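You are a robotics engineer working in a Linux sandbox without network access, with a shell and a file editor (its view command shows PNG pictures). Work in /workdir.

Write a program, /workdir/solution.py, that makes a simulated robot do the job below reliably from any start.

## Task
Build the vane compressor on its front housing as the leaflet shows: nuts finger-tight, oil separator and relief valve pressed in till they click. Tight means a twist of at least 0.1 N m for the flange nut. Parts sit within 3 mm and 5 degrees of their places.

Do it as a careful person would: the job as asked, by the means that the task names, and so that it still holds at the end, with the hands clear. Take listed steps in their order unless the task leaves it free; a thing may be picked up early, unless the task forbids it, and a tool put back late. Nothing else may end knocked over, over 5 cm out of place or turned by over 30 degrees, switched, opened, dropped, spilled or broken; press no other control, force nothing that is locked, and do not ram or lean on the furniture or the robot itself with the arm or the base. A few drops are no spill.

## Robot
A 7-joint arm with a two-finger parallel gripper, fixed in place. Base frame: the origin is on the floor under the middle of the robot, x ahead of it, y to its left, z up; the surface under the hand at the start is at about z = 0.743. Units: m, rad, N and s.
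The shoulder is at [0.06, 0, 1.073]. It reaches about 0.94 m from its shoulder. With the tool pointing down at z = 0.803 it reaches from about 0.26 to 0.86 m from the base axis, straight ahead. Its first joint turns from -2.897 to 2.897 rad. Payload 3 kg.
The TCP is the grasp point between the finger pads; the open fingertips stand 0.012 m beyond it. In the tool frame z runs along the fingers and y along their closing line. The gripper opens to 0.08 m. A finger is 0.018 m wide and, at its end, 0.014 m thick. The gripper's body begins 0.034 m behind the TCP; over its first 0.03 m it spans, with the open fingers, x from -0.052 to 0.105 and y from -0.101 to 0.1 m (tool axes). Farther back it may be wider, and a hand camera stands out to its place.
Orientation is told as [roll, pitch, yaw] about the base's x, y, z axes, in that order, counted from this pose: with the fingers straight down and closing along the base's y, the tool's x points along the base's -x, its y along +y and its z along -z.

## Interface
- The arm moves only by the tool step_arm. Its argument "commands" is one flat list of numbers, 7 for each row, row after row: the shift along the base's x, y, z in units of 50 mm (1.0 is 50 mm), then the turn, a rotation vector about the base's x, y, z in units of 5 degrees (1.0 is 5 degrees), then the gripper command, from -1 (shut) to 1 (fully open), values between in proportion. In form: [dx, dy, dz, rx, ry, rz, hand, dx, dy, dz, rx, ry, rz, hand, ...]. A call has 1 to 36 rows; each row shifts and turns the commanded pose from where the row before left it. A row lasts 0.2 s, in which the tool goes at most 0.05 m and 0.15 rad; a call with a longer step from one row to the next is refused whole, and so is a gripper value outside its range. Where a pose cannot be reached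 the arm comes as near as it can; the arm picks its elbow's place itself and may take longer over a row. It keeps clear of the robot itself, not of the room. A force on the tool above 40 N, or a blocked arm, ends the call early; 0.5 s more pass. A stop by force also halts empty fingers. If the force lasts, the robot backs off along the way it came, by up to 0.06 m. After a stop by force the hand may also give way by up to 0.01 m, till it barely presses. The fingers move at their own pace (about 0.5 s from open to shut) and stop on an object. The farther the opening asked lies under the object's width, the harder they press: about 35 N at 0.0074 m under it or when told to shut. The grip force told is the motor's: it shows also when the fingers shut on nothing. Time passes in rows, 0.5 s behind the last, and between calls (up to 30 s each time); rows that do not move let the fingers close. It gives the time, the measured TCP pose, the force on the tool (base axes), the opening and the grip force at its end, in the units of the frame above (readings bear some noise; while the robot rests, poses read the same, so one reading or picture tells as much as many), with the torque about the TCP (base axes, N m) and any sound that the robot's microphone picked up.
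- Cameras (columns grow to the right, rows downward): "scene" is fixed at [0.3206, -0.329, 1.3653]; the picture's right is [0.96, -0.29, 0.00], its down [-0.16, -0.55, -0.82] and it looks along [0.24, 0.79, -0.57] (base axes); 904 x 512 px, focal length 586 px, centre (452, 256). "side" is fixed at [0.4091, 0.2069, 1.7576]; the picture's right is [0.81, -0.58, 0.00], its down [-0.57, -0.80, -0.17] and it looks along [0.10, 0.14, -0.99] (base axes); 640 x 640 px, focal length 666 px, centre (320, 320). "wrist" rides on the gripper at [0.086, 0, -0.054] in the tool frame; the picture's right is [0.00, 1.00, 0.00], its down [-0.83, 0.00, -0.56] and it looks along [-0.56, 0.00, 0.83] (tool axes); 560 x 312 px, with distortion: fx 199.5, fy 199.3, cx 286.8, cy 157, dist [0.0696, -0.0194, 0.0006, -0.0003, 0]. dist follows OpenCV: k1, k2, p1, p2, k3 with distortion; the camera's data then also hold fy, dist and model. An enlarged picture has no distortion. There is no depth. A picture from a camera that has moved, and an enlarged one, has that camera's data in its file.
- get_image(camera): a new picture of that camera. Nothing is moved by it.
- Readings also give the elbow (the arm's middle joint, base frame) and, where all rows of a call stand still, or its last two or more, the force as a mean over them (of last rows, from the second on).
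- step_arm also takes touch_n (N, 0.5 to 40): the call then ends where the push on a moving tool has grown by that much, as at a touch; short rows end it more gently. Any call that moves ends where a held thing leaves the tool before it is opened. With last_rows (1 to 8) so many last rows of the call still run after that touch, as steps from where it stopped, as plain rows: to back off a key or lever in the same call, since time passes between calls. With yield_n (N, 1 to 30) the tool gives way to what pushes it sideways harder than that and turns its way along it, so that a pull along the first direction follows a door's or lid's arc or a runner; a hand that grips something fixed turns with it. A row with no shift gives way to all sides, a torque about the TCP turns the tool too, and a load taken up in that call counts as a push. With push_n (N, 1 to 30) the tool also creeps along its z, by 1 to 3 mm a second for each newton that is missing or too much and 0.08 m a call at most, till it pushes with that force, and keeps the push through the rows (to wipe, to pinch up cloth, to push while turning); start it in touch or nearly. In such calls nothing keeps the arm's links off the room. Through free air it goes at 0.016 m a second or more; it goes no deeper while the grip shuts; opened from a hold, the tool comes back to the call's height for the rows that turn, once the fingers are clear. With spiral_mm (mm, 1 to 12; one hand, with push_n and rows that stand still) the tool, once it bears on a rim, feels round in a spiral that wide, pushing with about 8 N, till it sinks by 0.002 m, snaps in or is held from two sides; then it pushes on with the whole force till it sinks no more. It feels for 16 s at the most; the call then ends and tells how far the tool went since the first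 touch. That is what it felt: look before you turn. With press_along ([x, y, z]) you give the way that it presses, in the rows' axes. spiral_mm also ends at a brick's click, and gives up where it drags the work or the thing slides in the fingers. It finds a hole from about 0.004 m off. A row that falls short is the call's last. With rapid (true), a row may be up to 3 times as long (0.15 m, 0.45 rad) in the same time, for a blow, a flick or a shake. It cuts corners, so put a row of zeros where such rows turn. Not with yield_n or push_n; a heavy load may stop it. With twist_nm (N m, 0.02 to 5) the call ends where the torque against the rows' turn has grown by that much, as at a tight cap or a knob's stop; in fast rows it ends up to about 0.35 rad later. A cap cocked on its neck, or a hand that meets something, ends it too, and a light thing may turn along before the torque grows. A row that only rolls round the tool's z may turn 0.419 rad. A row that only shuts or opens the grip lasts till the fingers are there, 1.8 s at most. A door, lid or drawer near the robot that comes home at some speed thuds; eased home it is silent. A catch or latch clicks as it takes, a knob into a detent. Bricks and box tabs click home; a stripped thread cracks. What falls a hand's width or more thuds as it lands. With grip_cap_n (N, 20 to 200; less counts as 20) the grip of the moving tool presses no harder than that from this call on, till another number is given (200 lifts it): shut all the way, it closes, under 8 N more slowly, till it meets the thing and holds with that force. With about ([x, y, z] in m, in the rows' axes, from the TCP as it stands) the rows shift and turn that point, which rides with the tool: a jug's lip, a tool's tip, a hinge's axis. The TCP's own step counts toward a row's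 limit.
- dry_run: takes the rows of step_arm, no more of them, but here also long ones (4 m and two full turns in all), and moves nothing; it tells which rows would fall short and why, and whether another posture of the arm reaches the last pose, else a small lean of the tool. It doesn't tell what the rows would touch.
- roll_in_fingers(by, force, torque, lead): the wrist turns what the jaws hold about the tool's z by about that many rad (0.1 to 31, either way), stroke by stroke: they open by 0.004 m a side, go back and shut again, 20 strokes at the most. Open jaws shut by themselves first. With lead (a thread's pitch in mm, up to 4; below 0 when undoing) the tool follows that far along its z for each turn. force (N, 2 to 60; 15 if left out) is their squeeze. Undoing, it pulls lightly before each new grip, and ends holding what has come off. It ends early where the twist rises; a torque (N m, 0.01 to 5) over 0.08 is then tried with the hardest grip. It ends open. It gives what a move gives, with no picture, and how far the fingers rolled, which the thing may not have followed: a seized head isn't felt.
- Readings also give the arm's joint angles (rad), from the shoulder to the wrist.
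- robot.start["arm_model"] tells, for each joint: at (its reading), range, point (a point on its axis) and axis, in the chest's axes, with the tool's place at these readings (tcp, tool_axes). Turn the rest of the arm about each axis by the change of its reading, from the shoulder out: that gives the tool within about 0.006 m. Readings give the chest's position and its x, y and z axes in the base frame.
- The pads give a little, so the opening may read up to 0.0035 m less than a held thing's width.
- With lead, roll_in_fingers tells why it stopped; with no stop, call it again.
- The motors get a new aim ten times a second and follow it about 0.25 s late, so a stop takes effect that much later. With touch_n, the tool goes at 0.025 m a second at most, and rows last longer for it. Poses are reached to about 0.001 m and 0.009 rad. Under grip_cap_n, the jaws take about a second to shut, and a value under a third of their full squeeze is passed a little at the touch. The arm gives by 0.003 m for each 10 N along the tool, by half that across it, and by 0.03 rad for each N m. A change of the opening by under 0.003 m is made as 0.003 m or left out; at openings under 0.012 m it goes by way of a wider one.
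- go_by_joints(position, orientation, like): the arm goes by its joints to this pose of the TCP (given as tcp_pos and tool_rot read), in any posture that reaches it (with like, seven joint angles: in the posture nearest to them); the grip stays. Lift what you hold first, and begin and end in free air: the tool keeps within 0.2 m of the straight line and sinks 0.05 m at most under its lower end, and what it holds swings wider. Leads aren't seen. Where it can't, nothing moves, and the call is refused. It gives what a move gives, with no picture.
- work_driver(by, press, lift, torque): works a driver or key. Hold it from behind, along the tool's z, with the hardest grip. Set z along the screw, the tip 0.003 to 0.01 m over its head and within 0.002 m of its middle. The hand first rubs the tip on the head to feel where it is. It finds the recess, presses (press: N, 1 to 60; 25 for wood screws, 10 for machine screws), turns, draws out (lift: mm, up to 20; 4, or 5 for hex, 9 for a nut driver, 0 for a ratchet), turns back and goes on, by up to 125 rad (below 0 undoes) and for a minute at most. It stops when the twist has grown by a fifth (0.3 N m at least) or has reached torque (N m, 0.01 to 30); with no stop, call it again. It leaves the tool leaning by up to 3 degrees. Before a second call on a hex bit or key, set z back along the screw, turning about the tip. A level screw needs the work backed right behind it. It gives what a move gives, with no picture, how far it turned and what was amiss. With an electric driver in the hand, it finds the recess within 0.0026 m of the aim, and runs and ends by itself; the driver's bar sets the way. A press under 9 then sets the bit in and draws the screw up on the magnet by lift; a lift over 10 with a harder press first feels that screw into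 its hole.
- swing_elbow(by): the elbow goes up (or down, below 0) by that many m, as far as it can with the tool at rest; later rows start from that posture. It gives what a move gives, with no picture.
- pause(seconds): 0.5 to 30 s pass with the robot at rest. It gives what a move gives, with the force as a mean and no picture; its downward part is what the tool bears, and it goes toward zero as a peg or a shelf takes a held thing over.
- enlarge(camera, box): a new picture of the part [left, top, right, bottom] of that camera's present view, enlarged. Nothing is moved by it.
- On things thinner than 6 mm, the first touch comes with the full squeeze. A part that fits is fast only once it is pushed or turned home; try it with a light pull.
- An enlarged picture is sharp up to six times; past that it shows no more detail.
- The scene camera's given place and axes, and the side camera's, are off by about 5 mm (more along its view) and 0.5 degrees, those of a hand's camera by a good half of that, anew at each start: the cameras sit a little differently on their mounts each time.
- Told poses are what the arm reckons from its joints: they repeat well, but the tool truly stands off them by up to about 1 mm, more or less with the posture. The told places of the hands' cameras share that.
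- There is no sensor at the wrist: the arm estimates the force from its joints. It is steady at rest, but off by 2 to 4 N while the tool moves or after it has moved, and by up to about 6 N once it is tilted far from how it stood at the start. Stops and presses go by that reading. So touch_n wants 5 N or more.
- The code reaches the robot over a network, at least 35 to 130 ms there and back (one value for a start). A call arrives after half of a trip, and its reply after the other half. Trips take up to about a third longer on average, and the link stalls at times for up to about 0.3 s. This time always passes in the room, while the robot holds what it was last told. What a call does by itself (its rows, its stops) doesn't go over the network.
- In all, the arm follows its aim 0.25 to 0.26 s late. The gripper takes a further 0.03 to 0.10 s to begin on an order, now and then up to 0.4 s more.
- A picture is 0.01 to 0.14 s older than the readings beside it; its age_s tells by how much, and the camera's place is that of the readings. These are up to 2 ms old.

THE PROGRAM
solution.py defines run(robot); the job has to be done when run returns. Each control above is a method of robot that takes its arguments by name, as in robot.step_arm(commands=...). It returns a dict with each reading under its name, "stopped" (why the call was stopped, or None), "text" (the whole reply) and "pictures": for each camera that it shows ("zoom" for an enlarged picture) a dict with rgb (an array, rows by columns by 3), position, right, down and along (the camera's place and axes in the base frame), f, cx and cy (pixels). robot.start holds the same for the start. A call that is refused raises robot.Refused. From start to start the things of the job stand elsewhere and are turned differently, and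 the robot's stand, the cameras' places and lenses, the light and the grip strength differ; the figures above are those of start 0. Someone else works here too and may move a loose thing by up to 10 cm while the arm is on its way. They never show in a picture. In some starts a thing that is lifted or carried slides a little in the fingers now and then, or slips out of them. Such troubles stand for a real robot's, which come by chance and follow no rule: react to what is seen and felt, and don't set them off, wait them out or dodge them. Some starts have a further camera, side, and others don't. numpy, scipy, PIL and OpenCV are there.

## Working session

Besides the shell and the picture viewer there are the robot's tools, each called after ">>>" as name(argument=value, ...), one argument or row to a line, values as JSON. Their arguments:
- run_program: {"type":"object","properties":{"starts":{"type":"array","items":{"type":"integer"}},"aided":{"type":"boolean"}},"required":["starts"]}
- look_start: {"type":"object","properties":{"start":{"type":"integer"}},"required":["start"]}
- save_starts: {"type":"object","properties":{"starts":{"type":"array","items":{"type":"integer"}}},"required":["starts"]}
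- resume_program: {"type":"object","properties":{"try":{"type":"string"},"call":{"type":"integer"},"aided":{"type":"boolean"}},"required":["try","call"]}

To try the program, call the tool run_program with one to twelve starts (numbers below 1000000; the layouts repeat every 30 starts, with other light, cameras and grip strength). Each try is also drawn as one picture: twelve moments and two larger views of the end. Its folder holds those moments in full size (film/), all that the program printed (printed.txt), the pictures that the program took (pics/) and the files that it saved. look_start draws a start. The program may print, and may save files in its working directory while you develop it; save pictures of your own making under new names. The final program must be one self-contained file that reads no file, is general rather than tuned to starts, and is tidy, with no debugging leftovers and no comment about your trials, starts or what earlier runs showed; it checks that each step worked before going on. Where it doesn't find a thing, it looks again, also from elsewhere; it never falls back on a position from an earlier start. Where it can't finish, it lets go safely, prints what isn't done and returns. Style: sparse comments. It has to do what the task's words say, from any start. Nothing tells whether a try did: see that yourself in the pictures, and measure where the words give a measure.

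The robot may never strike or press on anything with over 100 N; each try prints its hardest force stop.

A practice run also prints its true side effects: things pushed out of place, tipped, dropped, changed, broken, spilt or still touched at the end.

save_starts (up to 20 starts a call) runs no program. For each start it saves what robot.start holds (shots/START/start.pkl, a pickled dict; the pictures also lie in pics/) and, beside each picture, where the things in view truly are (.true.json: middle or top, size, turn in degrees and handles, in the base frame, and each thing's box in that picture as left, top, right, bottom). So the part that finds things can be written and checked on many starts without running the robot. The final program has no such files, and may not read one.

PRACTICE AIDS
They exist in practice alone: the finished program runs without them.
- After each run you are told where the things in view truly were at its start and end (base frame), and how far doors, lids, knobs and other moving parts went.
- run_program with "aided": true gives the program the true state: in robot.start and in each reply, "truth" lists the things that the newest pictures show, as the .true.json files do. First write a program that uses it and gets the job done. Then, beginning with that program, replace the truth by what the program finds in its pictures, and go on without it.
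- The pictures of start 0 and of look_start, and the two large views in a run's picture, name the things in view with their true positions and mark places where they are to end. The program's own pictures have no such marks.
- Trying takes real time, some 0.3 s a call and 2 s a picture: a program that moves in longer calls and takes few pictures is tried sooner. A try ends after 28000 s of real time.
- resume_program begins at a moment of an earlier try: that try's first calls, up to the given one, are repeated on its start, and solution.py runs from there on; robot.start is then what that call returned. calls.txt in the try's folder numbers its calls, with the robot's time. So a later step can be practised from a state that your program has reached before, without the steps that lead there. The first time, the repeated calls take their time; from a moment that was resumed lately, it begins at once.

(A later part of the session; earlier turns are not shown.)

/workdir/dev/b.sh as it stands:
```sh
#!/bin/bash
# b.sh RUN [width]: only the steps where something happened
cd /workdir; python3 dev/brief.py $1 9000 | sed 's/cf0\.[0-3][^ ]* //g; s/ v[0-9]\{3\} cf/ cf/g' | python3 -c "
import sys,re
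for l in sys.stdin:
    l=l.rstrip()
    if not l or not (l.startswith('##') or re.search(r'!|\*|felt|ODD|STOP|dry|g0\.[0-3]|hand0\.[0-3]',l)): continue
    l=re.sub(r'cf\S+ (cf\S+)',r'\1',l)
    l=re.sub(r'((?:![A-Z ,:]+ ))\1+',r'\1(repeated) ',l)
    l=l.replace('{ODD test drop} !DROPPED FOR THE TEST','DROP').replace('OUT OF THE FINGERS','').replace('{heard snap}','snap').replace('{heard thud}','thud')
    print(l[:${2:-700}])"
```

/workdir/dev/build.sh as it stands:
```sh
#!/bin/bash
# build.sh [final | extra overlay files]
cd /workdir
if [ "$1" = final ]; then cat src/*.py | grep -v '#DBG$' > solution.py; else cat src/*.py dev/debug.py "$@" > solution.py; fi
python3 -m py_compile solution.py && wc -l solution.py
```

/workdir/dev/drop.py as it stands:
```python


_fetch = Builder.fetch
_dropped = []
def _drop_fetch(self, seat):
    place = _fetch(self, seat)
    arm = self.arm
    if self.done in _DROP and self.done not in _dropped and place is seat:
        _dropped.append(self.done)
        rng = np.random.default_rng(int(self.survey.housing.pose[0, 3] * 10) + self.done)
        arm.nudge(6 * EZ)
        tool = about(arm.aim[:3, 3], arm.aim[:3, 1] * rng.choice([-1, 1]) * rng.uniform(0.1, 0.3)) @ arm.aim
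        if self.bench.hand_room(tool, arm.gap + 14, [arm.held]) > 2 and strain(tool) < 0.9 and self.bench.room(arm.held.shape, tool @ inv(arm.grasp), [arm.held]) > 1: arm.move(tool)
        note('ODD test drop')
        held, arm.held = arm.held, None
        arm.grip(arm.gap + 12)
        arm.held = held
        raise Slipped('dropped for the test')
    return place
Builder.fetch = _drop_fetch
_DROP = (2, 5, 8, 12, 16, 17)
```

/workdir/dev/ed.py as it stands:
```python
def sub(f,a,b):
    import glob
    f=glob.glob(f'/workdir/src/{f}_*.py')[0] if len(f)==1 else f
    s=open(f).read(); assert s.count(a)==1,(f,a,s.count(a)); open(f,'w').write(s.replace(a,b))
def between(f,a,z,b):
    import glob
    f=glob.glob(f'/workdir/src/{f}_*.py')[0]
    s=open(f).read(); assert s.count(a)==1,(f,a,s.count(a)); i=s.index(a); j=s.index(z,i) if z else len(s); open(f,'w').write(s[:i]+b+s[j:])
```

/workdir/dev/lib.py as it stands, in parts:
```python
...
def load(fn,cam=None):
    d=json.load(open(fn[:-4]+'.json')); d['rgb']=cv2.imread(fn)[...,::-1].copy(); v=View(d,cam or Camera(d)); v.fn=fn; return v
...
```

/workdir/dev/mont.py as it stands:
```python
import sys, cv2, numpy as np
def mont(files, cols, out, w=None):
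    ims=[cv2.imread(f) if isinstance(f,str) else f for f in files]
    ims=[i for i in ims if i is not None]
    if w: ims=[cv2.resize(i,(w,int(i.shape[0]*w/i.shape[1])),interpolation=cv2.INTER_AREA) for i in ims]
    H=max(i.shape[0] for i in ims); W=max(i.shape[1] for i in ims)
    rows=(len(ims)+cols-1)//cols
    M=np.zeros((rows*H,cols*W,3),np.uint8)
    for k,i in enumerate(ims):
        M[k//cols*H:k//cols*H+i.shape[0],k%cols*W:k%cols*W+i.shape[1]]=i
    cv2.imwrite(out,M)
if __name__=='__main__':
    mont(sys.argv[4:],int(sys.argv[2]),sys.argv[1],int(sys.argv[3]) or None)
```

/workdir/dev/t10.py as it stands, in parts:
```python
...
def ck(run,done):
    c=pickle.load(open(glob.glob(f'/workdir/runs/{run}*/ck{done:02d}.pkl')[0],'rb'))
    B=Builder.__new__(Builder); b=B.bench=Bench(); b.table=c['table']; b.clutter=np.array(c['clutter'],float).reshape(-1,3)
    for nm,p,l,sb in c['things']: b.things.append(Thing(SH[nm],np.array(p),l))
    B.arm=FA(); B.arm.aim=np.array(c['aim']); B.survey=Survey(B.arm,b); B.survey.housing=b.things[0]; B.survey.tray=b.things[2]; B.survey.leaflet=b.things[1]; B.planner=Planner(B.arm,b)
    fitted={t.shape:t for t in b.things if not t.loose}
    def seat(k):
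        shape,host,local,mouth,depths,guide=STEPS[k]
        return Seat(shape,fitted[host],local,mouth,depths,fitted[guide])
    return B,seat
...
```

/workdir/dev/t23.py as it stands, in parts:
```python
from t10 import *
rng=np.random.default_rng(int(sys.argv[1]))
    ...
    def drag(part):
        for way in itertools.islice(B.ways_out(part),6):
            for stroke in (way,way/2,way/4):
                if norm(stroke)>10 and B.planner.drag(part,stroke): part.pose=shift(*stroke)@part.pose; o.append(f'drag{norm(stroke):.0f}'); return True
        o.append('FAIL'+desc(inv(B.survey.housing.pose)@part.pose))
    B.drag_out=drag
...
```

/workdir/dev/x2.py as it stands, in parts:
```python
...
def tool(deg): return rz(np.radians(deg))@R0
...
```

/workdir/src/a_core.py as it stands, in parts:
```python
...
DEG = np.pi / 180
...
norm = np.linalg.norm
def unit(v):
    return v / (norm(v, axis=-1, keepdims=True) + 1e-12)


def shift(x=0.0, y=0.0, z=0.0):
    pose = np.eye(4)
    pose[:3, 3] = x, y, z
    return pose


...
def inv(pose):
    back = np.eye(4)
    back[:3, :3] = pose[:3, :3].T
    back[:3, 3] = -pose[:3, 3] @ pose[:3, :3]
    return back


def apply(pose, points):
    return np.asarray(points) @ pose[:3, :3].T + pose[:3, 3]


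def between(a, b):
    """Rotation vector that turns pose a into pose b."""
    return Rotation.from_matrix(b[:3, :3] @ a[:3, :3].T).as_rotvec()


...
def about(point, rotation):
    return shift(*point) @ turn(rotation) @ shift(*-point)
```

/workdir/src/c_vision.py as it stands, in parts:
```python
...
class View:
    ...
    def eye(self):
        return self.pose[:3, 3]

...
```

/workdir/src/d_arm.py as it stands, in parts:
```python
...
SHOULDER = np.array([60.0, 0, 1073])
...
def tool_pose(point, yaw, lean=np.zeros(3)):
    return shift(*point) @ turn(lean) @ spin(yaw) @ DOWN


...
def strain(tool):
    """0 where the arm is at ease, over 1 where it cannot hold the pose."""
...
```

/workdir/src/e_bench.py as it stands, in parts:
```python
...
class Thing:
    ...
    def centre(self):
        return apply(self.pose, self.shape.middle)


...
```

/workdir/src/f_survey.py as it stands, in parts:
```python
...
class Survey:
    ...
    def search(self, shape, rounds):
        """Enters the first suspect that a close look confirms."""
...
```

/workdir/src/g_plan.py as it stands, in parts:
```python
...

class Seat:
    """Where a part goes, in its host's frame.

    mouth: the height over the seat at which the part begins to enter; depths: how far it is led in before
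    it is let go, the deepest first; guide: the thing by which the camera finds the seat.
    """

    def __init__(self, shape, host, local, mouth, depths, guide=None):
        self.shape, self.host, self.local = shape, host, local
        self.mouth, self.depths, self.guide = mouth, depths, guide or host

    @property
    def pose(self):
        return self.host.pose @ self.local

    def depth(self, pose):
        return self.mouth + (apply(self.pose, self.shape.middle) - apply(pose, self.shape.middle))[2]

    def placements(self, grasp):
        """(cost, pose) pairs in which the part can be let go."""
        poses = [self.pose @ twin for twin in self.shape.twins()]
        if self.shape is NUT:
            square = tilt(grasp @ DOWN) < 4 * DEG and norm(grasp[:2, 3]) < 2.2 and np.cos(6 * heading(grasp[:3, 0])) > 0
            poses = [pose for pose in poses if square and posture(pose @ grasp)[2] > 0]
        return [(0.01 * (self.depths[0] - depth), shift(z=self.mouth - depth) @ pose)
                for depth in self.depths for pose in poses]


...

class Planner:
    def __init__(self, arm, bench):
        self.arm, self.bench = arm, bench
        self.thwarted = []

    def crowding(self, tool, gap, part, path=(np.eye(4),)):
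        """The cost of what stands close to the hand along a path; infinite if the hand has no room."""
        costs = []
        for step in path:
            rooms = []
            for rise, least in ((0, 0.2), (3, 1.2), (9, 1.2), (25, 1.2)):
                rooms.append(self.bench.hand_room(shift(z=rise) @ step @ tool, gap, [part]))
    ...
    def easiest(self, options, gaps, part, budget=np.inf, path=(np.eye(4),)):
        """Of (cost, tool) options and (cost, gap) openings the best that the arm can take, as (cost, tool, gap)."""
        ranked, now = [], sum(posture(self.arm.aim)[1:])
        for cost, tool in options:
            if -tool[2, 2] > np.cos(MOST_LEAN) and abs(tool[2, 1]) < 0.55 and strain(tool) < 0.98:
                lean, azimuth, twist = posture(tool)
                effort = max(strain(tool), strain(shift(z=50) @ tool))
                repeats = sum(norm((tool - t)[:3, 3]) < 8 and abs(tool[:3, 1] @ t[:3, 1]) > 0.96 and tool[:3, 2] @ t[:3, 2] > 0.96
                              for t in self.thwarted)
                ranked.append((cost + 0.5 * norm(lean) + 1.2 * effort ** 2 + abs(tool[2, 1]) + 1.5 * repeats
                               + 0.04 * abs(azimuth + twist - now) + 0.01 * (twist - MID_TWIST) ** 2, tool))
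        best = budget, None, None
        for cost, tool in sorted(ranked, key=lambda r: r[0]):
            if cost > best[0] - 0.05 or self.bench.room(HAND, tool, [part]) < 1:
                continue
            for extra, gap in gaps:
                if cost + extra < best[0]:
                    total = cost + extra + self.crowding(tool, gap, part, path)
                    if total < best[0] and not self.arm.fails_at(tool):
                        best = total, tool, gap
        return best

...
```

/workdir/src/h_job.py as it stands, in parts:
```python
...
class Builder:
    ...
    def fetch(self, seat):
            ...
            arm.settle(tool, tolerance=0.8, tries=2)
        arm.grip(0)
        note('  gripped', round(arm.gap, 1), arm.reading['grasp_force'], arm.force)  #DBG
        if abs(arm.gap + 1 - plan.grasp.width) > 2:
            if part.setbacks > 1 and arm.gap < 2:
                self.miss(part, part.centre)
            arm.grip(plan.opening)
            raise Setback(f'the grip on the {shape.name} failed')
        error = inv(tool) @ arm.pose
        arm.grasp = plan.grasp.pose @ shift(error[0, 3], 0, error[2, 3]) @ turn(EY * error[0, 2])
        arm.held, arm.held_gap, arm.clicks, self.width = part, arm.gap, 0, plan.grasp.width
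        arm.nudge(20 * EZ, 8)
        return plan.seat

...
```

```bash
cd /workdir/dev && cat > /tmp/t.py <<'E'
from lib import *
s=pickle.load(open('/workdir/shots/0/start.pkl','rb'))
m=s['arm_model']; print(m.keys() if isinstance(m,dict) else type(m))
J=m['joints']
for j in J: print(j)
print(m['tcp'],m['tool_axes'])
E
PYTHONPATH=.:$PYTHONPATH python3 /tmp/t.py; head -c 1200 ../runs/026_start1/calls.txt; ls ../runs/026_start1 | grep -v '^v[0-9]\|^ck'
```

```text
dict_keys(['at', 'range', 'point', 'axis', 'slides', 'tcp', 'tool_axes'])
1 11.4 s step_arm
2 11.5 s enlarge
3 17.7 s step_arm
4 17.8 s enlarge
5 17.8 s dry_run
6 21.2 s step_arm
7 21.3 s enlarge
8 21.3 s dry_run
9 24.9 s step_arm
10 25.0 s enlarge
11 25.0 s dry_run
12 28.6 s step_arm
13 28.7 s enlarge
14 28.8 s dry_run
15 34.3 s step_arm
16 34.4 s enlarge
17 37.8 s step_arm
18 37.8 s enlarge
19 42.4 s step_arm
20 42.5 s enlarge
21 46.3 s step_arm
22 46.4 s enlarge
23 47.8 s step_arm
24 50.0 s step_arm
25 52.2 s step_arm
26 54.8 s step_arm
27 54.8 s enlarge
28 54.9 s enlarge
29 64.4 s step_arm
30 64.4 s enlarge
31 64.5 s enlarge
32 68.4 s step_arm
33 68.5 s enlarge
34 68.5 s enlarge
35 69.0 s dry_run
36 71.1 s step_arm
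37 71.2 s enlarge
38 71.2 s enlarge
39 73.6 s step_arm
40 73.7 s enlarge
41 73.8 s enlarge
42 76.7 s step_arm
43 76.7 s enlarge
44 76.8 s enlarge
45 79.8 s step_arm
46 79.9 s enlarge
47 79.9 s enlarge
48 82.8 s step_arm
49 82.9 s enlarge
50 82.9 s enlarge
51 85.7 s step_arm
52 85.8 s enlarge
53 85.8 s enlarge
54 88.4 s step_arm
55 88.5 s enlarge
56 88.5 s enlarge
57 91.0 s step_arm
58 91.0 s enlarge
59 91.1 s enlarge
60 93.8 s step_arm
61 93.9 s enlarge
62 93.9 s enlarge
63 96.8 s step_arm
64 96.9 s enlarge
65 96.9 s enlarge
66 100.5 s stecalls.txt
film
film.png
pics
printed.txt
solution.pyTraceback (most recent call last):
  File "/tmp/t.py", line 4, in <module>
    J=m['joints']
      ~^^^^^^^^^^
KeyError: 'joints'
```

```bash
cd /workdir/dev && cat > /tmp/t.py <<'E'
from lib import *
from scipy.optimize import least_squares
s=pickle.load(open('/workdir/shots/0/start.pkl','rb'))
m=s['arm_model']
for k,v in m.items(): print(k,np.array(v).round(3).tolist())
at=np.array(m['at']); P=np.array(m['point'])*1000+[0,0,1073]; A=np.array(m['axis']); R=np.array(m['range'])
T0=shift(*np.array(m['tcp'])*1000+[0,0,1073]); T0[:3,:3]=np.array(m['tool_axes']).T
def fk(q):
    T=np.eye(4)
    for p,a,d in zip(P,A,q-at): T=T@about(p,a*d)
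    return T@T0
def ik(t,lim=True,planar=0):
    f=lambda q:np.r_[(fk(q)-t)[:3,3]/100,between(fk(q),t),planar*q[2]]
    q0=at.copy(); q0[[0,2,4]]=.01
    r=least_squares(f,q0,bounds=(R[:,0],R[:,1]) if lim else (-9,9)); return r.x,r.cost
for r in (350,400,450,500,550,600,700):
    print(r,[(round(float(strain(t)),2),ik(t,False,1)[0][[3,5]].round(2).tolist()) for t in [tool_pose([r,0,760],0,np.array([0,-L*DEG,0])) for L in (20,30,45)]])
E
PYTHONPATH=.:$PYTHONPATH python3 /tmp/t.py
```

```text
at [0.412, -0.718, 0.032, 2.624, 0.022, 1.236, 0.429]
range [[-2.862, 2.862], [-1.728, 1.728], [-2.862, 2.862], [0.105, 3.037], [-2.862, 2.862], [-0.576, 3.124], [-3.648, 2.077]]
point [[0.06, 0.0, 0.0], [0.06, 0.0, 0.0], [-0.13, -0.083, 0.238], [-0.074, -0.056, 0.292], [0.279, 0.108, 0.244], [0.279, 0.108, 0.244], [0.359, 0.144, 0.136]]
axis [[0.0, 0.0, 1.0], [-0.401, 0.916, 0.0], [-0.602, -0.264, 0.753], [-0.422, 0.906, -0.021], [0.859, 0.393, -0.33], [-0.416, 0.909, 0.0], [-0.001, -0.0, -1.0]]Traceback (most recent call last):
  File "/tmp/t.py", line 5, in <module>
    for k,v in m.items(): print(k,np.array(v).round(3).tolist())
                                  ~~~~~~~~~~~~~~~~~^^^
numpy._core._exceptions._UFuncOutputCastingError: Cannot cast ufunc 'multiply' output from dtype('float64') to dtype('bool') with casting rule 'same_kind'
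```

```bash
cd /workdir/dev && sed -i '/^for k,v in m.items/d' /tmp/t.py && cat >> /tmp/t.py <<'E'
print()
for r in (350,400,450,500,550,600):
    print(r,[(round(float(strain(t)),2),(lambda x:(x[0][[2,3,4,5]].round(1).tolist(),round(x[1],5)))(ik(t))) for t in [tool_pose([r,0,760],.8,np.array([0,-L*DEG,0])) for L in (30,45)]])
E
PYTHONPATH=.:$PYTHONPATH python3 /tmp/t.py
```

```text
350 [(1.54, [3.07, -0.8]), (1.87, [3.05, -1.16]), (2.41, [2.94, -1.63])]
400 [(0.92, [2.96, -0.64]), (1.25, [2.95, -0.98]), (2.06, [2.88, -1.45])]
450 [(0.37, [2.83, -0.51]), (0.94, [2.84, -0.83]), (1.76, [2.79, -1.28])]
500 [(0.16, [2.7, -0.4]), (0.71, [2.72, -0.7]), (1.5, [2.69, -1.13])]
550 [(0.0, [2.55, -0.29]), (0.49, [2.58, -0.58]), (1.25, [2.57, -1.0])]
600 [(0.0, [2.39, -0.19]), (0.29, [2.44, -0.47]), (1.03, [2.43, -0.88])]
700 [(0.0, [2.05, 0.02]), (0.0, [2.11, -0.25]), (0.61, [2.13, -0.64])]

350 [(1.87, ([-0.4, 3.0, -0.3, -0.6], np.float64(0.04086))), (2.41, ([0.4, 3.0, -2.9, 0.9], np.float64(0.01076)))]
400 [(1.25, ([0.7, 2.7, -2.9, 0.4], np.float64(0.0))), (2.06, ([1.0, 2.9, -2.9, 0.8], np.float64(0.00572)))]
450 [(0.94, ([0.8, 2.6, -2.7, 0.4], np.float64(0.0))), (1.76, ([1.0, 2.7, -2.9, 0.9], np.float64(0.00107)))]
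500 [(0.71, ([0.4, 2.4, -2.8, 0.2], np.float64(0.0))), (1.5, ([1.0, 2.6, -2.9, 0.8], np.float64(0.0)))]
550 [(0.49, ([0.5, 2.3, -2.5, 0.2], np.float64(0.0))), (1.25, ([0.9, 2.4, -2.9, 0.6], np.float64(0.0)))]
600 [(0.29, ([-0.5, 2.4, -0.5, -0.5], np.float64(0.0))), (1.03, ([0.8, 2.2, -2.8, 0.5], np.float64(0.0)))]
```

```bash
cd /workdir/dev && PYTHONPATH=. python3 - <<'E'
from ed import *
sub('h','''        error = inv(tool) @ arm.pose
''','''        self.planner.thwarted.clear()
        error = inv(tool) @ arm.pose
''')
sub('g','''                repeats = sum(norm((tool - t)[:3, 3]) < 8 and abs(tool[:3, 1] @ t[:3, 1]) > 0.96 and tool[:3, 2] @ t[:3, 2] > 0.96
                              for t in self.thwarted)
''','''                repeats = sum(alike(tool, other) for other in self.thwarted)
''')
sub('g','''class Seat:
''','''def alike(a, b):
    """Whether two tool poses put the fingers in about the same places."""
    step = inv(a) @ b
    return norm(step[:3, 3]) < 8 and min(abs(step[1, 1]), step[2, 2]) > 0.96


class Seat:
''')
sub('g','''class Planner:
''','''class Planner:
    """Chooses poses for the hand. thwarted holds those in which it has just failed to take a part."""

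''')
E
./build.sh; (python3 t23.py 1 024_start11 > /tmp/a.txt 2>&1 & python3 t23.py 2 024_start3 > /tmp/b.txt 2>&1; wait); cat /tmp/a.txt /tmp/b.txt
```

```text
2090 solution.py
flange nut spot8.7w17e115 spot2.8w14e20 3s | spot2.8w14e20 1s | spot3.3w14e20 1s | spot2.8w14e20 1s | spot4.3w14e20 2s | spot3.3w14e20 1s | spot3.3w14e20 1s | spot3.4w14e20 1s
needle bearing seat2.3w24 0s | seat2.3w24 0s | seat2.3w24 0s | seat2.3w24 0s | seat2.4w24 0s | seat2.4w24 0s | seat2.3w24 0s | seat2.3w24 0s
relief valve spot4.8w38e90 seat2.7w14 1s | spot5.8w38e90 seat2.7w14 1s | spot5.0w38e90 seat2.7w14 1s | spot4.9w38e90 seat2.7w14 1s | drag25 spot26.0w14e90 seat3.0w14 11s | spot5.8w38e90 seat2.7w14 1s | spot4.8w38e90 seat2.7w14 1s | spot4.8w38e90 seat2.7w14 1s
oil separator spot4.8w44e90 seat2.1w22 1s | spot5.8w22e90 seat1.9w22 2s | seat2.6w22 0s | spot5.6w22e90 seat1.9w22 2s | spot5.3w22e90 seat1.9w22 3s | spot4.8w44e90 seat2.1w22 1s | spot5.3w44e90 seat2.1w22 2s | spot4.8w44e90 seat2.1w22 1s
slotted rotor spot8.3w54e90 seat1.9w16 1s | drag25 spot6.3w16e90 seat1.9w16 3s | drag25 spot7.8w54e90 seat2.1w16 4s | drag25 seat2.4w16 2s | drag25 spot7.3w54e90 seat1.8w16 3s | spot6.7w16e90 seat1.8w16 1s | drag100 spot6.5w16e90 seat2.2w16 7s | seat2.7w16 0s
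Traceback (most recent call last):
  File "/workdir/dev/t23.py", line 25, in <module>
    s=seat(k); plan=B.choose_plan(s); end=plan.release@inv(plan.grasp.pose)
                    ~~~~~~~~~~~~~^^^
  File "/workdir/src/h_job.py", line 148, in choose_plan
    self.miss(parts[0], parts[0].centre)
    ~~~~~~~~~^^^^^^^^^^^^^^^^^^^^^^^^^^^
  File "/workdir/src/h_job.py", line 86, in miss
    self.last_seen[part.shape] = where
    ^^^^^^^^^^^^^^
AttributeError: 'Builder' object has no attribute 'last_seen'
flange nut spot8.4w17e115 spot2.8w14e20 3s | spot3.0w14e20 1s | spot6.9w18e90 spot3.1w14e20 2s | spot2.8w14e20 1s | spot5.9w14e90 spot2.8w14e20 2s | spot6.9w18e90 spot3.1w14e20 2s | spot5.6w18e90 spot3.1w14e20 3s | drag25 drag25 spot5.8w14e90 spot2.8w14e20 10s
needle bearing seat2.3w24 0s | seat2.3w24 0s | seat2.4w24 0s | spot2.3w24e24 1s | seat2.3w24 0s | seat2.4w24 0s | seat2.3w24 0s | seat2.3w24 0s
relief valve spot4.8w38e90 seat2.8w14 1s | spot6.2w38e90 seat2.8w14 1s | drag25 seat3.3w14 4s | seat3.6w14 0s | spot5.2w38e90 seat2.8w14 1s | spot5.0w38e90 seat2.8w14 2s | spot4.8w38e90 seat2.8w14 1s | spot5.4w38e90 seat2.8w14 1s
oil separator spot5.9w22e90 seat1.9w22 2s | drag25 spot13.0w22e90 seat2.2w22 6s | seat3.5w22 0s | spot4.8w44e90 seat2.2w22 1s | spot5.0w44e90 seat2.2w22 2s | spot6.2w22e90 seat1.9w22 1s | seat2.4w22 1s | spot4.9w44e90 seat2.2w22 1s
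Traceback (most recent call last):
  File "/workdir/dev/t23.py", line 25, in <module>
    s=seat(k); plan=B.choose_plan(s); end=plan.release@inv(plan.grasp.pose)
                    ~~~~~~~~~~~~~^^^
  File "/workdir/src/h_job.py", line 148, in choose_plan
    self.miss(parts[0], parts[0].centre)
    ~~~~~~~~~^^^^^^^^^^^^^^^^^^^^^^^^^^^
  File "/workdir/src/h_job.py", line 86, in miss
    self.last_seen[part.shape] = where
    ^^^^^^^^^^^^^^
AttributeError: 'Builder' object has no attribute 'last_seen'
```

```bash
cd /workdir/dev && sed -i 's/B.arm=FA(); B.arm.aim=/B.last_seen={}; B.arm=FA(); B.arm.aim=/' t10.py && (python3 t23.py 1 024_start11 > /tmp/a.txt 2>&1 & python3 t23.py 2 024_start3 > /tmp/b.txt 2>&1; wait); tail -n 3 /tmp/a.txt /tmp/b.txt
```

```text
==> /tmp/a.txt <==
slotted rotor spot8.3w54e90 seat1.9w16 1s | drag25 spot6.3w16e90 seat1.9w16 3s | drag25 spot7.8w54e90 seat2.1w16 4s | drag25 seat2.4w16 2s | drag25 spot7.3w54e90 seat1.8w16 3s | spot6.7w16e90 seat1.8w16 0s | drag100 spot6.5w16e90 seat2.2w16 7s | seat2.7w16 0s
valve sleeve FAIL(428.7,135.1,-55.5) yaw 123.5 tilt 90.0 11s | seat5.0w13 3s | spot7.2w13e90 seat2.6w13 2s | spot8.4w39e90 seat2.6w13 3s | spot11.5w39e90 seat2.6w13 3s | spot11.6w13e90 seat2.6w13 2s | spot7.6w39e90 seat2.6w13 4s | spot5.9w39e90 seat2.6w13 3s
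vane spot6.0w39e90 spot4.2w16 2s | spot6.0w39e90 spot4.2w16 2s | spot7.0w16e90 spot4.2w16 2s | spot4.3w16 2s | spot4.6w16 2s | drag25 spot4.4w16 11s | spot4.7w16 1s | spot6.1w39e90 spot4.2w16 3s

==> /tmp/b.txt <==
slotted rotor drag70 seat2.5w16 4s | spot7.2w16e90 seat1.9w16 0s | drag25 spot6.9w16e90 seat1.8w16 2s | drag25 spot7.1w16e90 seat1.9w16 2s | FAIL(160.6,57.6,-34.7) yaw 47.8 tilt 90.0 1s | FAIL(58.8,48.3,-34.6) yaw -45.1 tilt 90.0 1s | FAIL(-19.7,41.1,-34.6) yaw -168.3 tilt 90.0 1s | FAIL(156.4,172.0,-34.6) yaw 48.6 tilt 90.0 2s
valve sleeve spot10.9w39e90 seat2.4w13 4s | spot10.4w39e90 seat2.4w13 4s | spot11.3w39e90 seat2.4w13 3s | spot6.3w39e90 seat2.4w13 4s | spot11.4w39e90 seat2.4w13 3s | seat8.5w13 4s | spot10.9w39e90 seat2.4w13 4s | spot5.0w39e90 seat2.4w13 4s
vane spot6.2w16e90 spot4.2w16 2s | spot6.2w16e90 spot4.2w16 2s | spot6.0w39e90 spot4.2w16 2s | spot6.3w16e90 spot4.2w16 2s | spot6.0w39e90 spot4.2w16 2s | spot5.9w39e90 spot4.2w16 2s | spot4.7w16 2s | spot4.6w16 2s
```

```bash
cd /workdir/dev && cat > plot.py <<'E'
from lib import *
def plot(B,part=None,k=.7):
    H=B.survey.housing.pose; im=np.full((int(600*k),int(1000*k),3),255,np.uint8)
    px=lambda P:[(int((x+450)*k),int((300-y)*k)) for x,y,_ in apply(inv(H),P)]
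    for u in px(B.bench.clutter): cv2.circle(im,u,1,(200,200,200),-1)
    for t in B.bench.things:
        P=apply(t.pose,t.shape.feelers); P=P[P[:,2]<B.bench.table+130]
        for u in px(P): cv2.circle(im,u,0,(0,0,255) if t is part else (0,0,0),-1)
    a,b=px(np.array([H[:3,3],H[:3,3]-80*unit((H[:3,3]-SHOULDER)*[1,1,0])])); cv2.arrowedLine(im,a,b,(255,0,0),2)
    cv2.putText(im,f'r={norm(H[:2,3]):.0f}'+(f' part r={norm(part.centre[:2]):.0f}' if part else ''),(5,20),0,.6,(0,0,0),1)
    return im
E
sed -i "s|^        o.append('FAIL'|        IMS.append(plot(B,part)); cv2.imwrite('/tmp/m.png',np.vstack([np.hstack((IMS+[IMS[-1]*0])[i:i+2]) for i in range(0,len(IMS),2)])); o.append('FAIL'|; s|^from t10 import \*|from t10 import *\nfrom plot import plot\nIMS=[]|" t23.py && python3 t23.py 2 024_start3 rotor
```

```text
slotted rotor spot5.6w16e90 seat1.8w16 1s | drag25 spot5.6w16e90 seat1.9w16 3s | drag25 spot6.7w16e90 seat1.8w16 2s | drag25 spot8.2w54e90 seat1.9w16 6s | drag45 spot6.3w16e90 seat2.0w16 4s | drag25 spot7.3w16e90 seat1.8w16 2s | spot7.4w54e90 seat1.8w16 1s | FAIL(28.9,155.5,-34.6) yaw 12.3 tilt 90.0 1s
```

View /tmp/m.png

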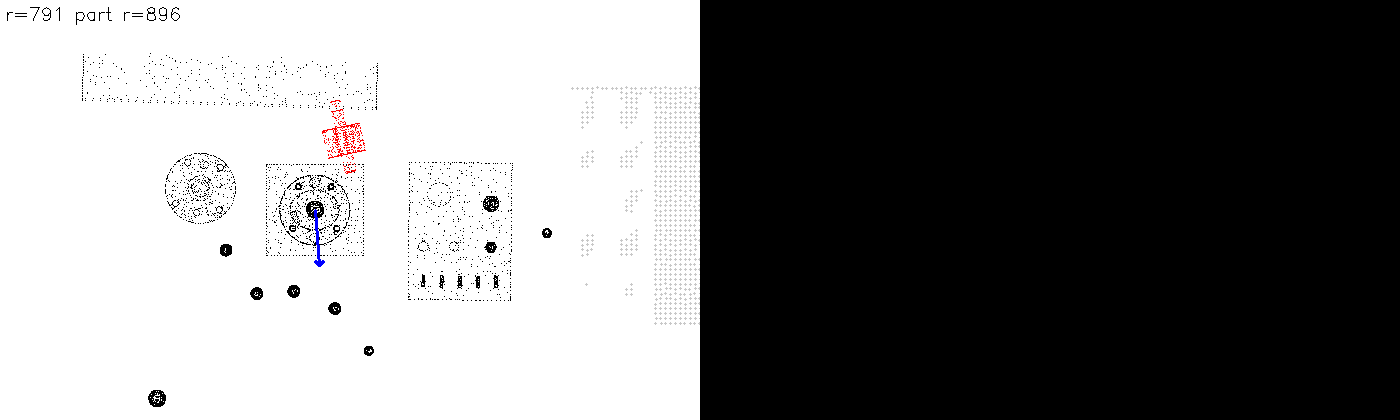

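```bash
cd /workdir/dev && ls /tmp/bench*.pkl | wc -l; (python3 t10.py 0 1 2 3 4 5 6 7 > /tmp/a.txt 2>&1 & python3 t10.py 8 9 10 11 12 13 14 > /tmp/b.txt 2>&1; wait); cat /tmp/a.txt /tmp/b.txt | python3 -c "
import sys,re
for l in sys.stdin:
    p=l.strip().split(' | ')
    print(p[0].split()[0] if p[0] else '',[x for x in p if 'FAIL' in x or '*' in x or re.search(r' c([3-9]|\d\d)\.',x) or 'Error' in x])"; ./build.sh dev/drop.py
```

```text
10
0 ['van*Seat c0.8 p0 l0/0 d11 8s']
1 []
2 []
3 ['3 bea*Spot c1.4 p20 l20/20 d0 3s']
Traceback []
File []
B=mk(n); []
File []
th,cl,T=pickle.load(open(f'/tmp/bench{n}.pkl','rb')) []
~~~~^^^^^^^^^^^^^^^^^^^^^^^^^^^ []
FileNotFoundError: ["FileNotFoundError: [Errno 2] No such file or directory: '/tmp/bench4.pkl'"]
8 []
drag []
Traceback []
File []
part,o=pl(B,B.bench.loose(shape)[0],seat); []
~~^^^^^^^^^^^^^^^^^^^^^^^^^^^^^^^^ []
File []
try: []
~~~~~~~~~~~~~^^^^^^ []
File []
if []
~~~~~~~~~~~~~^^^^^^^^^^ []
File []
arm.travel(shift(z=25) []
^^^^^^^^^^ []
AttributeError: ["AttributeError: 'FA' object has no attribute 'travel'"]
2111 solution.py
```

>>> run_program(
  starts=[8,10,13,14],
  aided=true,
)

```text
start 8: the program ran to its end; ended at 1632 s after 1010 calls; force stops 0; side effects: none; picture: runs/027_start8/film.png
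truly, at the start (base frame, m): needle bearing middle [0.307, 0.645, 0.748], turned 162.0 degrees; needle bearing middle [0.374, 0.699, 0.748], turned -51.0 degrees; oval cylinder middle [0.281, 0.451, 0.76], turned 144.0 degrees; slotted rotor middle [0.841, 0.264, 0.792], turned 34.0 degrees; vane middle [0.601, 0.288, 0.765], turned 43.0 degrees; vane middle [0.619, 0.269, 0.765], turned 43.0 degrees; vane middle [0.637, 0.25, 0.765], turned 43.0 degrees; vane middle [0.654, 0.231, 0.765], turned 43.0 degrees; vane middle [0.672, 0.212, 0.765], turned 43.0 degrees; valve sleeve middle [0.681, 0.456, 0.76], turned -170.0 degrees; valve sleeve middle [0.72, 0.132, 0.76], turned -176.0 degrees; end plate middle [0.428, 0.578, 0.753], turned 120.0 degrees; flange nut middle [0.406, 0.445, 0.749], turned -46.0 degrees; flange nut middle [0.422, 0.374, 0.749], turned -50.0 degrees; flange nut middle [0.492, 0.343, 0.749], turned 81.0 degrees; flange nut middle [0.434, 0.321, 0.749], turned -14.0 degrees
truly, at the end (base frame, m): needle bearing middle [0.564, 0.449, 0.86], turned 161.0 degrees; needle bearing middle [0.563, 0.449, 0.794], turned -58.0 degrees; oval cylinder middle [0.563, 0.448, 0.822], turned -47.0 degrees; slotted rotor middle [0.563, 0.449, 0.816], turned 26.0 degrees; vane middle [0.58, 0.443, 0.822], turned -46.0 degrees; vane middle [0.563, 0.431, 0.822], turned -118.0 degrees; vane middle [0.574, 0.463, 0.822], turned 26.0 degrees; vane middle [0.546, 0.444, 0.822], turned 170.0 degrees; vane middle [0.553, 0.464, 0.822], turned 98.0 degrees; valve sleeve middle [0.534, 0.421, 0.822], turned 171.0 degrees; valve sleeve middle [0.591, 0.475, 0.822], turned -136.0 degrees; end plate middle [0.564, 0.448, 0.855], turned -47.0 degrees; flange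 nut middle [0.522, 0.453, 0.865], turned -1.0 degrees; flange nut middle [0.565, 0.408, 0.865], turned -1.0 degrees; flange nut middle [0.603, 0.454, 0.865], turned 58.0 degrees; flange nut middle [0.571, 0.489, 0.865], turned -2.0 degrees

start 10: the program ran to its end; ended at 931 s after 628 calls; force stops 1, the hardest at 40 N; side effects: none; picture: runs/027_start10/film.png
truly, at the start (base frame, m): needle bearing middle [0.628, 0.024, 0.744], turned -87.0 degrees; needle bearing middle [0.808, 0.131, 0.744], turned -136.0 degrees; oval cylinder middle [0.66, 0.165, 0.756], turned 59.0 degrees; slotted rotor middle [0.344, -0.315, 0.788], turned 93.0 degrees; vane middle [0.555, -0.251, 0.761], turned -9.0 degrees; vane middle [0.551, -0.276, 0.761], turned -9.0 degrees; vane middle [0.547, -0.302, 0.761], turned -9.0 degrees; vane middle [0.542, -0.328, 0.761], turned -9.0 degrees; vane middle [0.538, -0.353, 0.761], turned -9.0 degrees; valve sleeve middle [0.548, -0.449, 0.756], turned 43.0 degrees; valve sleeve middle [0.42, -0.322, 0.756], turned 42.0 degrees; end plate middle [0.724, 0.008, 0.749], turned -112.0 degrees; flange nut middle [0.64, 0.065, 0.745], turned 164.0 degrees; flange nut middle [0.513, -0.021, 0.745], turned -115.0 degrees; flange nut middle [0.56, -0.006, 0.745], turned -116.0 degrees; flange nut middle [0.469, -0.137, 0.745], turned -111.0 degrees
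truly, at the end (base frame, m): needle bearing middle [0.638, -0.121, 0.79], turned -144.0 degrees; needle bearing middle [0.638, -0.121, 0.805], turned -148.0 degrees; oval cylinder middle [0.66, 0.165, 0.756], turned 59.0 degrees; slotted rotor middle [0.344, -0.315, 0.788], turned 93.0 degrees; vane middle [0.555, -0.251, 0.761], turned -9.0 degrees; vane middle [0.551, -0.276, 0.761], turned -9.0 degrees; vane middle [0.547, -0.302, 0.761], turned -9.0 degrees; vane middle [0.542, -0.328, 0.761], turned -9.0 degrees; vane middle [0.538, -0.353, 0.761], turned -9.0 degrees; valve sleeve middle [0.548, -0.449, 0.756], turned 43.0 degrees; valve sleeve middle [0.42, -0.322, 0.756], turned 42.0 degrees; end plate middle [0.724, 0.008, 0.749], turned -112.0 degrees; flange nut middle [0.64, 0.065, 0.745], turned 164.0 degrees; flange nut middle [0.513, -0.021, 0.745], turned -115.0 degrees; flange nut middle [0.56, -0.006, 0.745], turned -116.0 degrees; flange nut middle [0.469, -0.137, 0.745], turned -111.0 degrees

start 13: the program ran to its end; ended at 935 s after 519 calls; force stops 0; side effects: none; picture: runs/027_start13/film.png
truly, at the start (base frame, m): needle bearing middle [0.44, 0.357, 0.745], turned -146.0 degrees; needle bearing middle [0.767, 0.367, 0.745], turned -61.0 degrees; oval cylinder middle [0.595, 0.315, 0.757], turned -101.0 degrees; slotted rotor middle [0.458, 0.037, 0.789], turned 151.0 degrees; vane middle [0.595, -0.016, 0.762], turned 3.0 degrees; vane middle [0.597, -0.042, 0.762], turned 3.0 degrees; vane middle [0.598, -0.068, 0.762], turned 3.0 degrees; vane middle [0.599, -0.094, 0.762], turned 3.0 degrees; vane middle [0.601, -0.12, 0.762], turned 3.0 degrees; valve sleeve middle [0.801, -0.074, 0.757],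 turned 35.0 degrees; valve sleeve middle [0.696, 0.018, 0.757], turned -68.0 degrees; end plate middle [0.438, 0.213, 0.75], turned -20.0 degrees; flange nut middle [0.537, 0.202, 0.746], turned 59.0 degrees; flange nut middle [0.579, 0.135, 0.746], turned -91.0 degrees; flange nut middle [0.522, 0.073, 0.746], turned -95.0 degrees; flange nut middle [0.578, 0.051, 0.746], turned -88.0 degrees
truly, at the end (base frame, m): needle bearing middle [0.67, 0.131, 0.791], turned 118.0 degrees; needle bearing middle [0.475, -0.18, 0.745], turned -57.0 degrees; oval cylinder middle [0.67, 0.131, 0.819], turned -87.0 degrees; slotted rotor middle [0.67, 0.131, 0.813], turned -82.0 degrees; vane middle [0.68, 0.116, 0.819], turned -81.0 degrees; vane middle [0.659, 0.116, 0.819], turned -153.0 degrees; vane middle [0.687, 0.136, 0.819], turned -9.0 degrees; vane middle [0.653, 0.137, 0.819], turned 135.0 degrees; vane middle [0.67, 0.149, 0.819], turned 63.0 degrees; valve sleeve middle [0.709, 0.132, 0.819], turned 50.0 degrees; valve sleeve middle [0.683, 0.036, 0.743], turned 177.0 degrees; end plate middle [0.438, 0.213, 0.75], turned -20.0 degrees; flange nut middle [0.537, 0.206, 0.746], turned 57.0 degrees; flange nut middle [0.579, 0.135, 0.746], turned -91.0 degrees; flange nut middle [0.539, 0.188, 0.746], turned -62.0 degrees; flange nut middle [0.648, 0.032, 0.746], turned 155.0 degrees

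start 14: the program ran to its end; ended at 2032 s after 2514 calls; force stops 0; side effects: none; picture: runs/027_start14/film.png
truly, at the start (base frame, m): needle bearing middle [0.7, 0.077, 0.753], turned 42.0 degrees; needle bearing middle [0.508, 0.065, 0.753], turned -70.0 degrees; oval cylinder middle [0.416, -0.13, 0.765], turned -116.0 degrees; slotted rotor middle [0.54, -0.355, 0.797], turned 134.0 degrees; vane middle [0.634, -0.225, 0.77], turned 1.0 degrees; vane middle [0.635, -0.25, 0.77], turned 1.0 degrees; vane middle [0.636, -0.276, 0.77], turned 1.0 degrees; vane middle [0.636, -0.302, 0.77], turned 1.0 degrees; vane middle [0.637, -0.328, 0.77], turned 1.0 degrees; valve sleeve middle [0.73, -0.379, 0.765], turned -97.0 degrees; valve sleeve middle [0.6, 0.019, 0.765], turned -136.0 degrees; end plate middle [0.696, 0.19, 0.758], turned -62.0 degrees; flange nut middle [0.673, 0.028, 0.754], turned -107.0 degrees; flange nut middle [0.552, -0.059, 0.754], turned 178.0 degrees; flange nut middle [0.518, -0.035, 0.754], turned -81.0 degrees; flange nut middle [0.515, -0.178, 0.754], turned -75.0 degrees
truly, at the end (base frame, m): needle bearing middle [0.664, -0.085, 0.799], turned 41.0 degrees; needle bearing middle [0.508, 0.065, 0.753], turned -70.0 degrees; oval cylinder middle [0.664, -0.085, 0.827], turned -92.0 degrees; slotted rotor middle [0.664, -0.085, 0.821], turned -17.0 degrees; vane middle [0.672, -0.101, 0.827], turned -88.0 degrees; vane middle [0.662, -0.189, 0.757], turned 18.0 degrees; vane middle [0.651, -0.098, 0.827], turned -160.0 degrees; vane middle [0.682, -0.082, 0.827], turned 164.0 degrees; vane middle [0.648, -0.077, 0.827], turned 127.0 degrees; valve sleeve middle [0.73, -0.379, 0.765], turned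 -97.0 degrees; valve sleeve middle [0.6, 0.019, 0.765], turned -136.0 degrees; end plate middle [0.696, 0.19, 0.758], turned -62.0 degrees; flange nut middle [0.673, 0.028, 0.754], turned -107.0 degrees; flange nut middle [0.552, -0.059, 0.754], turned 178.0 degrees; flange nut middle [0.518, -0.035, 0.754], turned -81.0 degrees; flange nut middle [0.515, -0.178, 0.754], turned -75.0 degrees
```

```bash
cd /workdir && dev/b.sh 027 1100
```

```text
## 027_start10
0 bearing @132s#73: plan1.29 chk0.79 v001 in0.9/1.7 g0.32/12.2 g0.23/0.0 g0.21/0.0 !THE NEEDLE BEARING IS NOT ON ITS SEAT v006 v009 v012 plan1.31 chk0.77 v015 in1.4/2.5 g0.43/15.2 pr14.9 g0.6/14.9 pr15.0 g0.58/15.8 pr15.0 g0.51/16.4 v021 v024 v026 plan2.16 chk0.6 v027 in-0.6/1.7 eased-0.6 in-0.2/1.7 eased-0.2 !STOPPED IN ROW 2: IT SANK AND BEARS AGAIN, OR IS HELD FROM TWO SIDES; THE COMMANDED POSE IS NOW THE MEASURED O felt-0.4 in-0.1/2.5 eased-0.1 !STOPPED IN ROW 2: IT SANK AND BEARS AGAIN, OR IS HELD FROM TWO SIDES; THE COMMANDED POSE IS NOW THE MEASURED O felt-0.0 in-0.5/0.0 cf0.73(-200.1,-189.4,-62.0)t0.0 plan1.32 chk0.79 v035 in0.7/2.5 g0.6/15.2 pr15.0 g0.54/16.1 pr15.0 g0.52/16.4 pr15.1 g0.53/16.4 plan2.04 chk0.59 v041 in-0.6/2.5 eased-0.7 in-0.3/2.5 eased-0.3 !STOPPED IN ROW 2: IT SANK AND BEARS AGAIN, OR IS HELD FROM TWO SIDES; THE COMMANDED POSE IS NOW THE MEASURED O felt-0.2 hand0.67(1.1,-0.0,0.3)2.7deg in-0.2/2.5 eased-0.2 !STOPPED IN ROW 2: IT SANK AND BEARS AGAIN, OR IS HELD FROM TWO SIDES; THE COMMANDED POSE IS NOW THE MEASURED O felt0.6 in-0.3/0.0 cf0.71(-201.0,-190.0,
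## 027_start13
2 rotor @248s#141: plan0.15 chk0.64 v013 DROP v014 cf0.57(104.8,-196.8,-34.7)t90.0 plan5.59*Spot/lean1 chk0.56 v019 hand0.64(1.7,0.2,0.5)1.4deg in-0.4/0.0 cf0.6(126.2,-202.0,-34.6)t90.0 plan2.0/lean46 chk0.63 v024 hand0.48(0.3,-0.0,0.2)2.6deg in39.6/40.0 g0.62/0.0
5 vane @544s#263: plan1.25 chk0.75 v033 DROP cf0.66(181.4,-107.6,-42.0)t90.0 plan1.22 chk0.67 v037 in15.8/15.0 pr0.5 g0.65/0.0 idx75
7 vane @686s#339: plan5.42*Seat/lean45 chk0.81 v044 in7.9/7.0 plan0.72 chk0.76 v046 in15.9/15.0 pr1.1 g0.74/0.0 idx76
8 sleeve @784s#402: plan0.69 chk0.69 v050 DROP cf0.69(115.8,11.8,-55.4)t90.2 plan0.34 chk0.73 v054 in16.3/15.0 g0.22/0.0 g0.51/0.0
9 sleeve @852s#440: {drag [ 1.37 24.96 0. ] 80 (105.5,61.0,-31.8) yaw 167.2 tilt 10.3 0} {on top [-0.19 -0.02 -1.31] [0.2 0. 6. ]} {dragged [24.81 -0.12 -4.01] [-0.3 0.2 1.2] None} !THE VALVE SLEEVE LAY WHERE THE FINGERS CANNOT TAKE IT cf0.67(115.2,22.4,-55.5)t90.1 {drag [ -1.37 -24.96 -0. ] 80 (104.9,71.6,-31.8) yaw 167.2 tilt 10.3 0} {on top [-0.79 0.17 -1.56] [ 0.6 -0.2 7.2]} {dragged [-26.19 0.27 -3.86] [2.3 0.2 1.6] None} !THE VALVE SLEEVE LAY WHERE THE FINGERS CANNOT TAKE IT cf0.68(115.8,13.6,-55.5)t90.0 plan7.25*Spot chk0.68 v064 !THE FINGERS MET SOMETHING ABOVE THE VALVE SLEEVE plan8.25*Spot chk0.63 v065 !THE FINGERS MET SOMETHING ABOVE THE VALVE SLEEVE plan9.75*Spot chk0.64 v066 !THE FINGERS MET SOMETHING ABOVE THE VALVE SLEEVE plan11.26*Spot chk0.63 v067 !THE FINGERS MET SOMETHING ABOVE THE VALVE SLEEVE plan12.6*Spot chk0.6 v068 !THE FINGERS MET SOMETHING ABOVE THE VALVE SLEEVE plan14.1*Spot chk0.62 v069 !THE FINGERS MET SOMETHING ABOVE THE VALVE SLEEVE plan15.63*Spot chk0.7 v070 !THE VALVE SLEEVE HAS MOVED plan17.28*Spot chk0.7 v071 !THE FINGERS MET SOMETHING ABOVE THE VAL
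## 027_start14
1 cylinder @186s#103: plan0.43 chk0.03 v005 !THE OVAL CYLINDER IS NO LONGER WHERE IT WAS cf0.83(0.5,-327.6,-61.8)t0.0 plan0.63 chk0.77 v009 in61.8/61.4 g0.73/0.0
2 rotor @250s#139: plan0.16 chk0.7 v012 DROP cf0.47(267.0,-115.1,-34.6)t90.0 plan7.46/lean45 chk0.55 v017 hand0.52(0.2,0.1,-0.1)13.3deg in39.1/40.0 g0.73/0.0
4 vane @451s#220: plan1.31 chk0.68 v024 !THE VANE SLIPPED  v025 cf0.49(221.0,-211.6,-54.0)t90.0 plan1.22 chk0.74/1.1mm v030 in15.9/15.0 pr0.7 g0.65/0.0 idx76
5 vane @546s#269: plan1.27 chk0.71/1.3mm v033 DROP cf0.68(168.0,-85.7,-60.0)t90.0 plan2.59/lean30 chk0.8/1.3mm v037 in7.0/7.0 pr0.6 g0.54/0.0 idx73
6 vane @633s#320: plan2.15*Seat/lean45 chk0.88 v040 in12.0/11.0 plan0.66 chk0.8 v042 thud !THE VANE SLIPPED  cf0.72(162.5,43.1,-36.0)t90.0 plan5.48*Spot chk0.78 v046 in-0.3/0.0 cf0.44(217.5,-219.9,-54.0)t90.0 v052 {off course [-3.13 -0.13 0.39] [ 0. 0. -0.]} cf0.49(217.6,-220.0,-54.0)t90.0 plan2.13*Seat/lean45 chk0.84 v055 in-0.5/11.0 eased-0.6 in-0.6/11.0 eased-0.6 !STOPPED IN ROW 2: IT SANK AND BEARS AGAIN, OR IS HELD FROM TWO SIDES; THE COMMANDED POSE IS NOW THE MEASURED O felt12.3 plan0.66 chk0.72/1.8mm v058 in15.1/15.0 pr0.4 g0.53/0.0 idx73
7 vane @929s#494: plan5.74*Seat/lean45 chk0.83 v061 in-1.6/7.0 eased-1.5 in-1.3/7.0 eased-1.3 !STOPPED IN ROW 2: IT SANK AND BEARS AGAIN, OR IS HELD FROM TWO SIDES; THE COMMANDED POSE IS NOW THE MEASURED O felt4.2 in5.3/7.0 eased5.4 !THE VANE SLIPPED  cf0.74(155.5,-6.2,-43.3)t89.4 {drag [-69.98 -1.56 0. ] 80 (182.5,-44.0,-27.7) yaw -168.7 tilt 0.0 0} {on top [ 0.92 -0.27 0.23] [0.4 0.7 5.2]} {dragged [ 0.22 70.03 -1.87] [ 0.8 -1.1 1.3] None} !THE VANE LAY WHERE THE FINGERS CANNOT TAKE IT v068 v071 cf0.48(454.4,156.1,-62.0)t0.0 cf0.49(16.5,8.7,40.0)t0.0 {off course [ 6.19 75.89 -0.51] [0. 0. 0.95]} {off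 course [ 6.79 76.63 0.03] [-0.36 0.27 0.83]} dry dry dry dry dry dry dry dry dry dry dry dry dry dry dry dry dry dry dry dry dry dry dry dry dry dry dry dry dry dry dry dry dry dry dry dry dry dry dry dry dry dry dry dry dry dry dry dry dry dry dry dry dry dry dry dry dry dry dry dry dry dry dry dry dry dry dry dry dry dry dry dry dry dry dry {off course [ 6.22 69.2 -0.35] [-0.31 0.25 0.74]} cf0.5(444.9,59.5,-60.0)t90.0 dry dry dry dry dry dry dry dry dry dry dry dry dry dry dry dry dr
## 027_start8
2 rotor @219s#127: plan0.86/lean20 chk0.65 v008 DROP cf0.58(385.3,32.6,-34.6)t90.0 cf0.49(385.2,32.6,-34.6)t90.0 plan8.34/lean45 chk0.51 v015 !THE FINGERS MET SOMETHING ABOVE THE SLOTTED ROTOR plan9.84/lean45 chk0.49 v016 !THE FINGERS MET SOMETHING ABOVE THE SLOTTED ROTOR plan11.37/lean45 chk0.5 v017 !THE FINGERS MET SOMETHING ABOVE THE SLOTTED ROTOR plan12.87/lean45 chk0.51 v018 !THE FINGERS MET SOMETHING ABOVE THE SLOTTED ROTOR plan11.12*Spot/lean26 chk0.59 v019 !THE FINGERS MET SOMETHING ABOVE THE SLOTTED ROTOR plan10.97*Spot/lean5 chk0.64 v020 hand0.61(-0.6,0.3,1.2)1.0deg in-0.8/0.0 cf0.54(155.9,-242.4,-34.6)t90.0 plan2.01/lean45 chk0.54 v026 hand0.47(0.7,-0.1,0.1)3.5deg in0.2/40.0 eased39.8 g0.54/0.0
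5 vane @577s#323: plan1.28 chk0.64 v036 DROP cf0.68(200.2,-127.4,-60.0)t90.0 plan1.22 chk0.71 v040 in16.3/15.0 pr0.4 g0.58/0.0 idx77
7 vane @716s#399: plan6.02*Spot chk0.65 v048 in-3.0/-4.0 cf0.65(106.5,-223.1,-60.0)t90.0 plan4.1*Seat/lean45 chk0.92 v053 in11.7/11.0 plan0.71 chk0.71 v055 in16.0/15.0 pr0.9 g0.62/0.0 idx83
8 sleeve @844s#480: plan0.69 chk0.7 v059 DROP cf0.66(75.4,90.9,-61.8)t0.0 plan0.92/lean10 chk0.66 v063 in16.1/15.0 g0.57/0.0
12 nut @1083s#590: plan0.54 chk0.75 v076 DROP cf0.55(-38.9,-134.3,-53.4)t92.9 plan0.51 chk0.76 v080 in-0.2/1.5 turn-2.0/13.4 g0.52/0.0
15 nut @1486s#742: plan5.86*Spot/lean3 chk0.61 v089 in0.0/0.0 cf0.51(-41.2,-189.5,-53.4)t93.3 plan2.76*Spot/lean38 chk0.56 v094 hand0.44(7.5,0.2,1.4)14.9deg hand0.34(0.0,0.1,-0.0)0.0deg in-1.4/0.0 cf0.7(-36.4,-188.7,-62.0)t0.0 plan0.48 chk0.78 v100 in-0.4/1.5 turn-2.0/13.4 g0.47/0.0 g0.52/0.0 turn-5.2/13.2 g0.49/0.0 g0.5/0.0 turn-5.2/13.0 g0.5/0.0 g0.55/0.0 turn-5.2/13.2 g0.49/0.0 g0.53/0.0 turn-5.2/13.2 g0.46/0.0
16 valve @1730s#877: plan0.45 chk0.68 v111 DROP cf0.54(239.2,-44.7,-36.9)t90.0 plan5.54*Spot/lean1 chk0.55 v115 in0.0/0.0 cf0.56(107.0,-223.3,-54.8)t90.2 plan3.04/lean45 chk0.56 v120 in-0.1/2.2 eased-0.1 in1.4/2.2 snap g0.43/0.0 pr0.4 g0.63/0.0
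17 separator @1918s#964: plan0.24 chk0.69 v125 DROP cf0.65(239.1,29.4,-52.0)t0.0 plan0.21 chk0.71 v129 in6.7/8.0 g0.66/0.0 snap pr0.4 g0.65/0.0 !THE COMPRESSOR IS BUILT. {END 2018s} {ODD peak MB 733 cpu 216}
```

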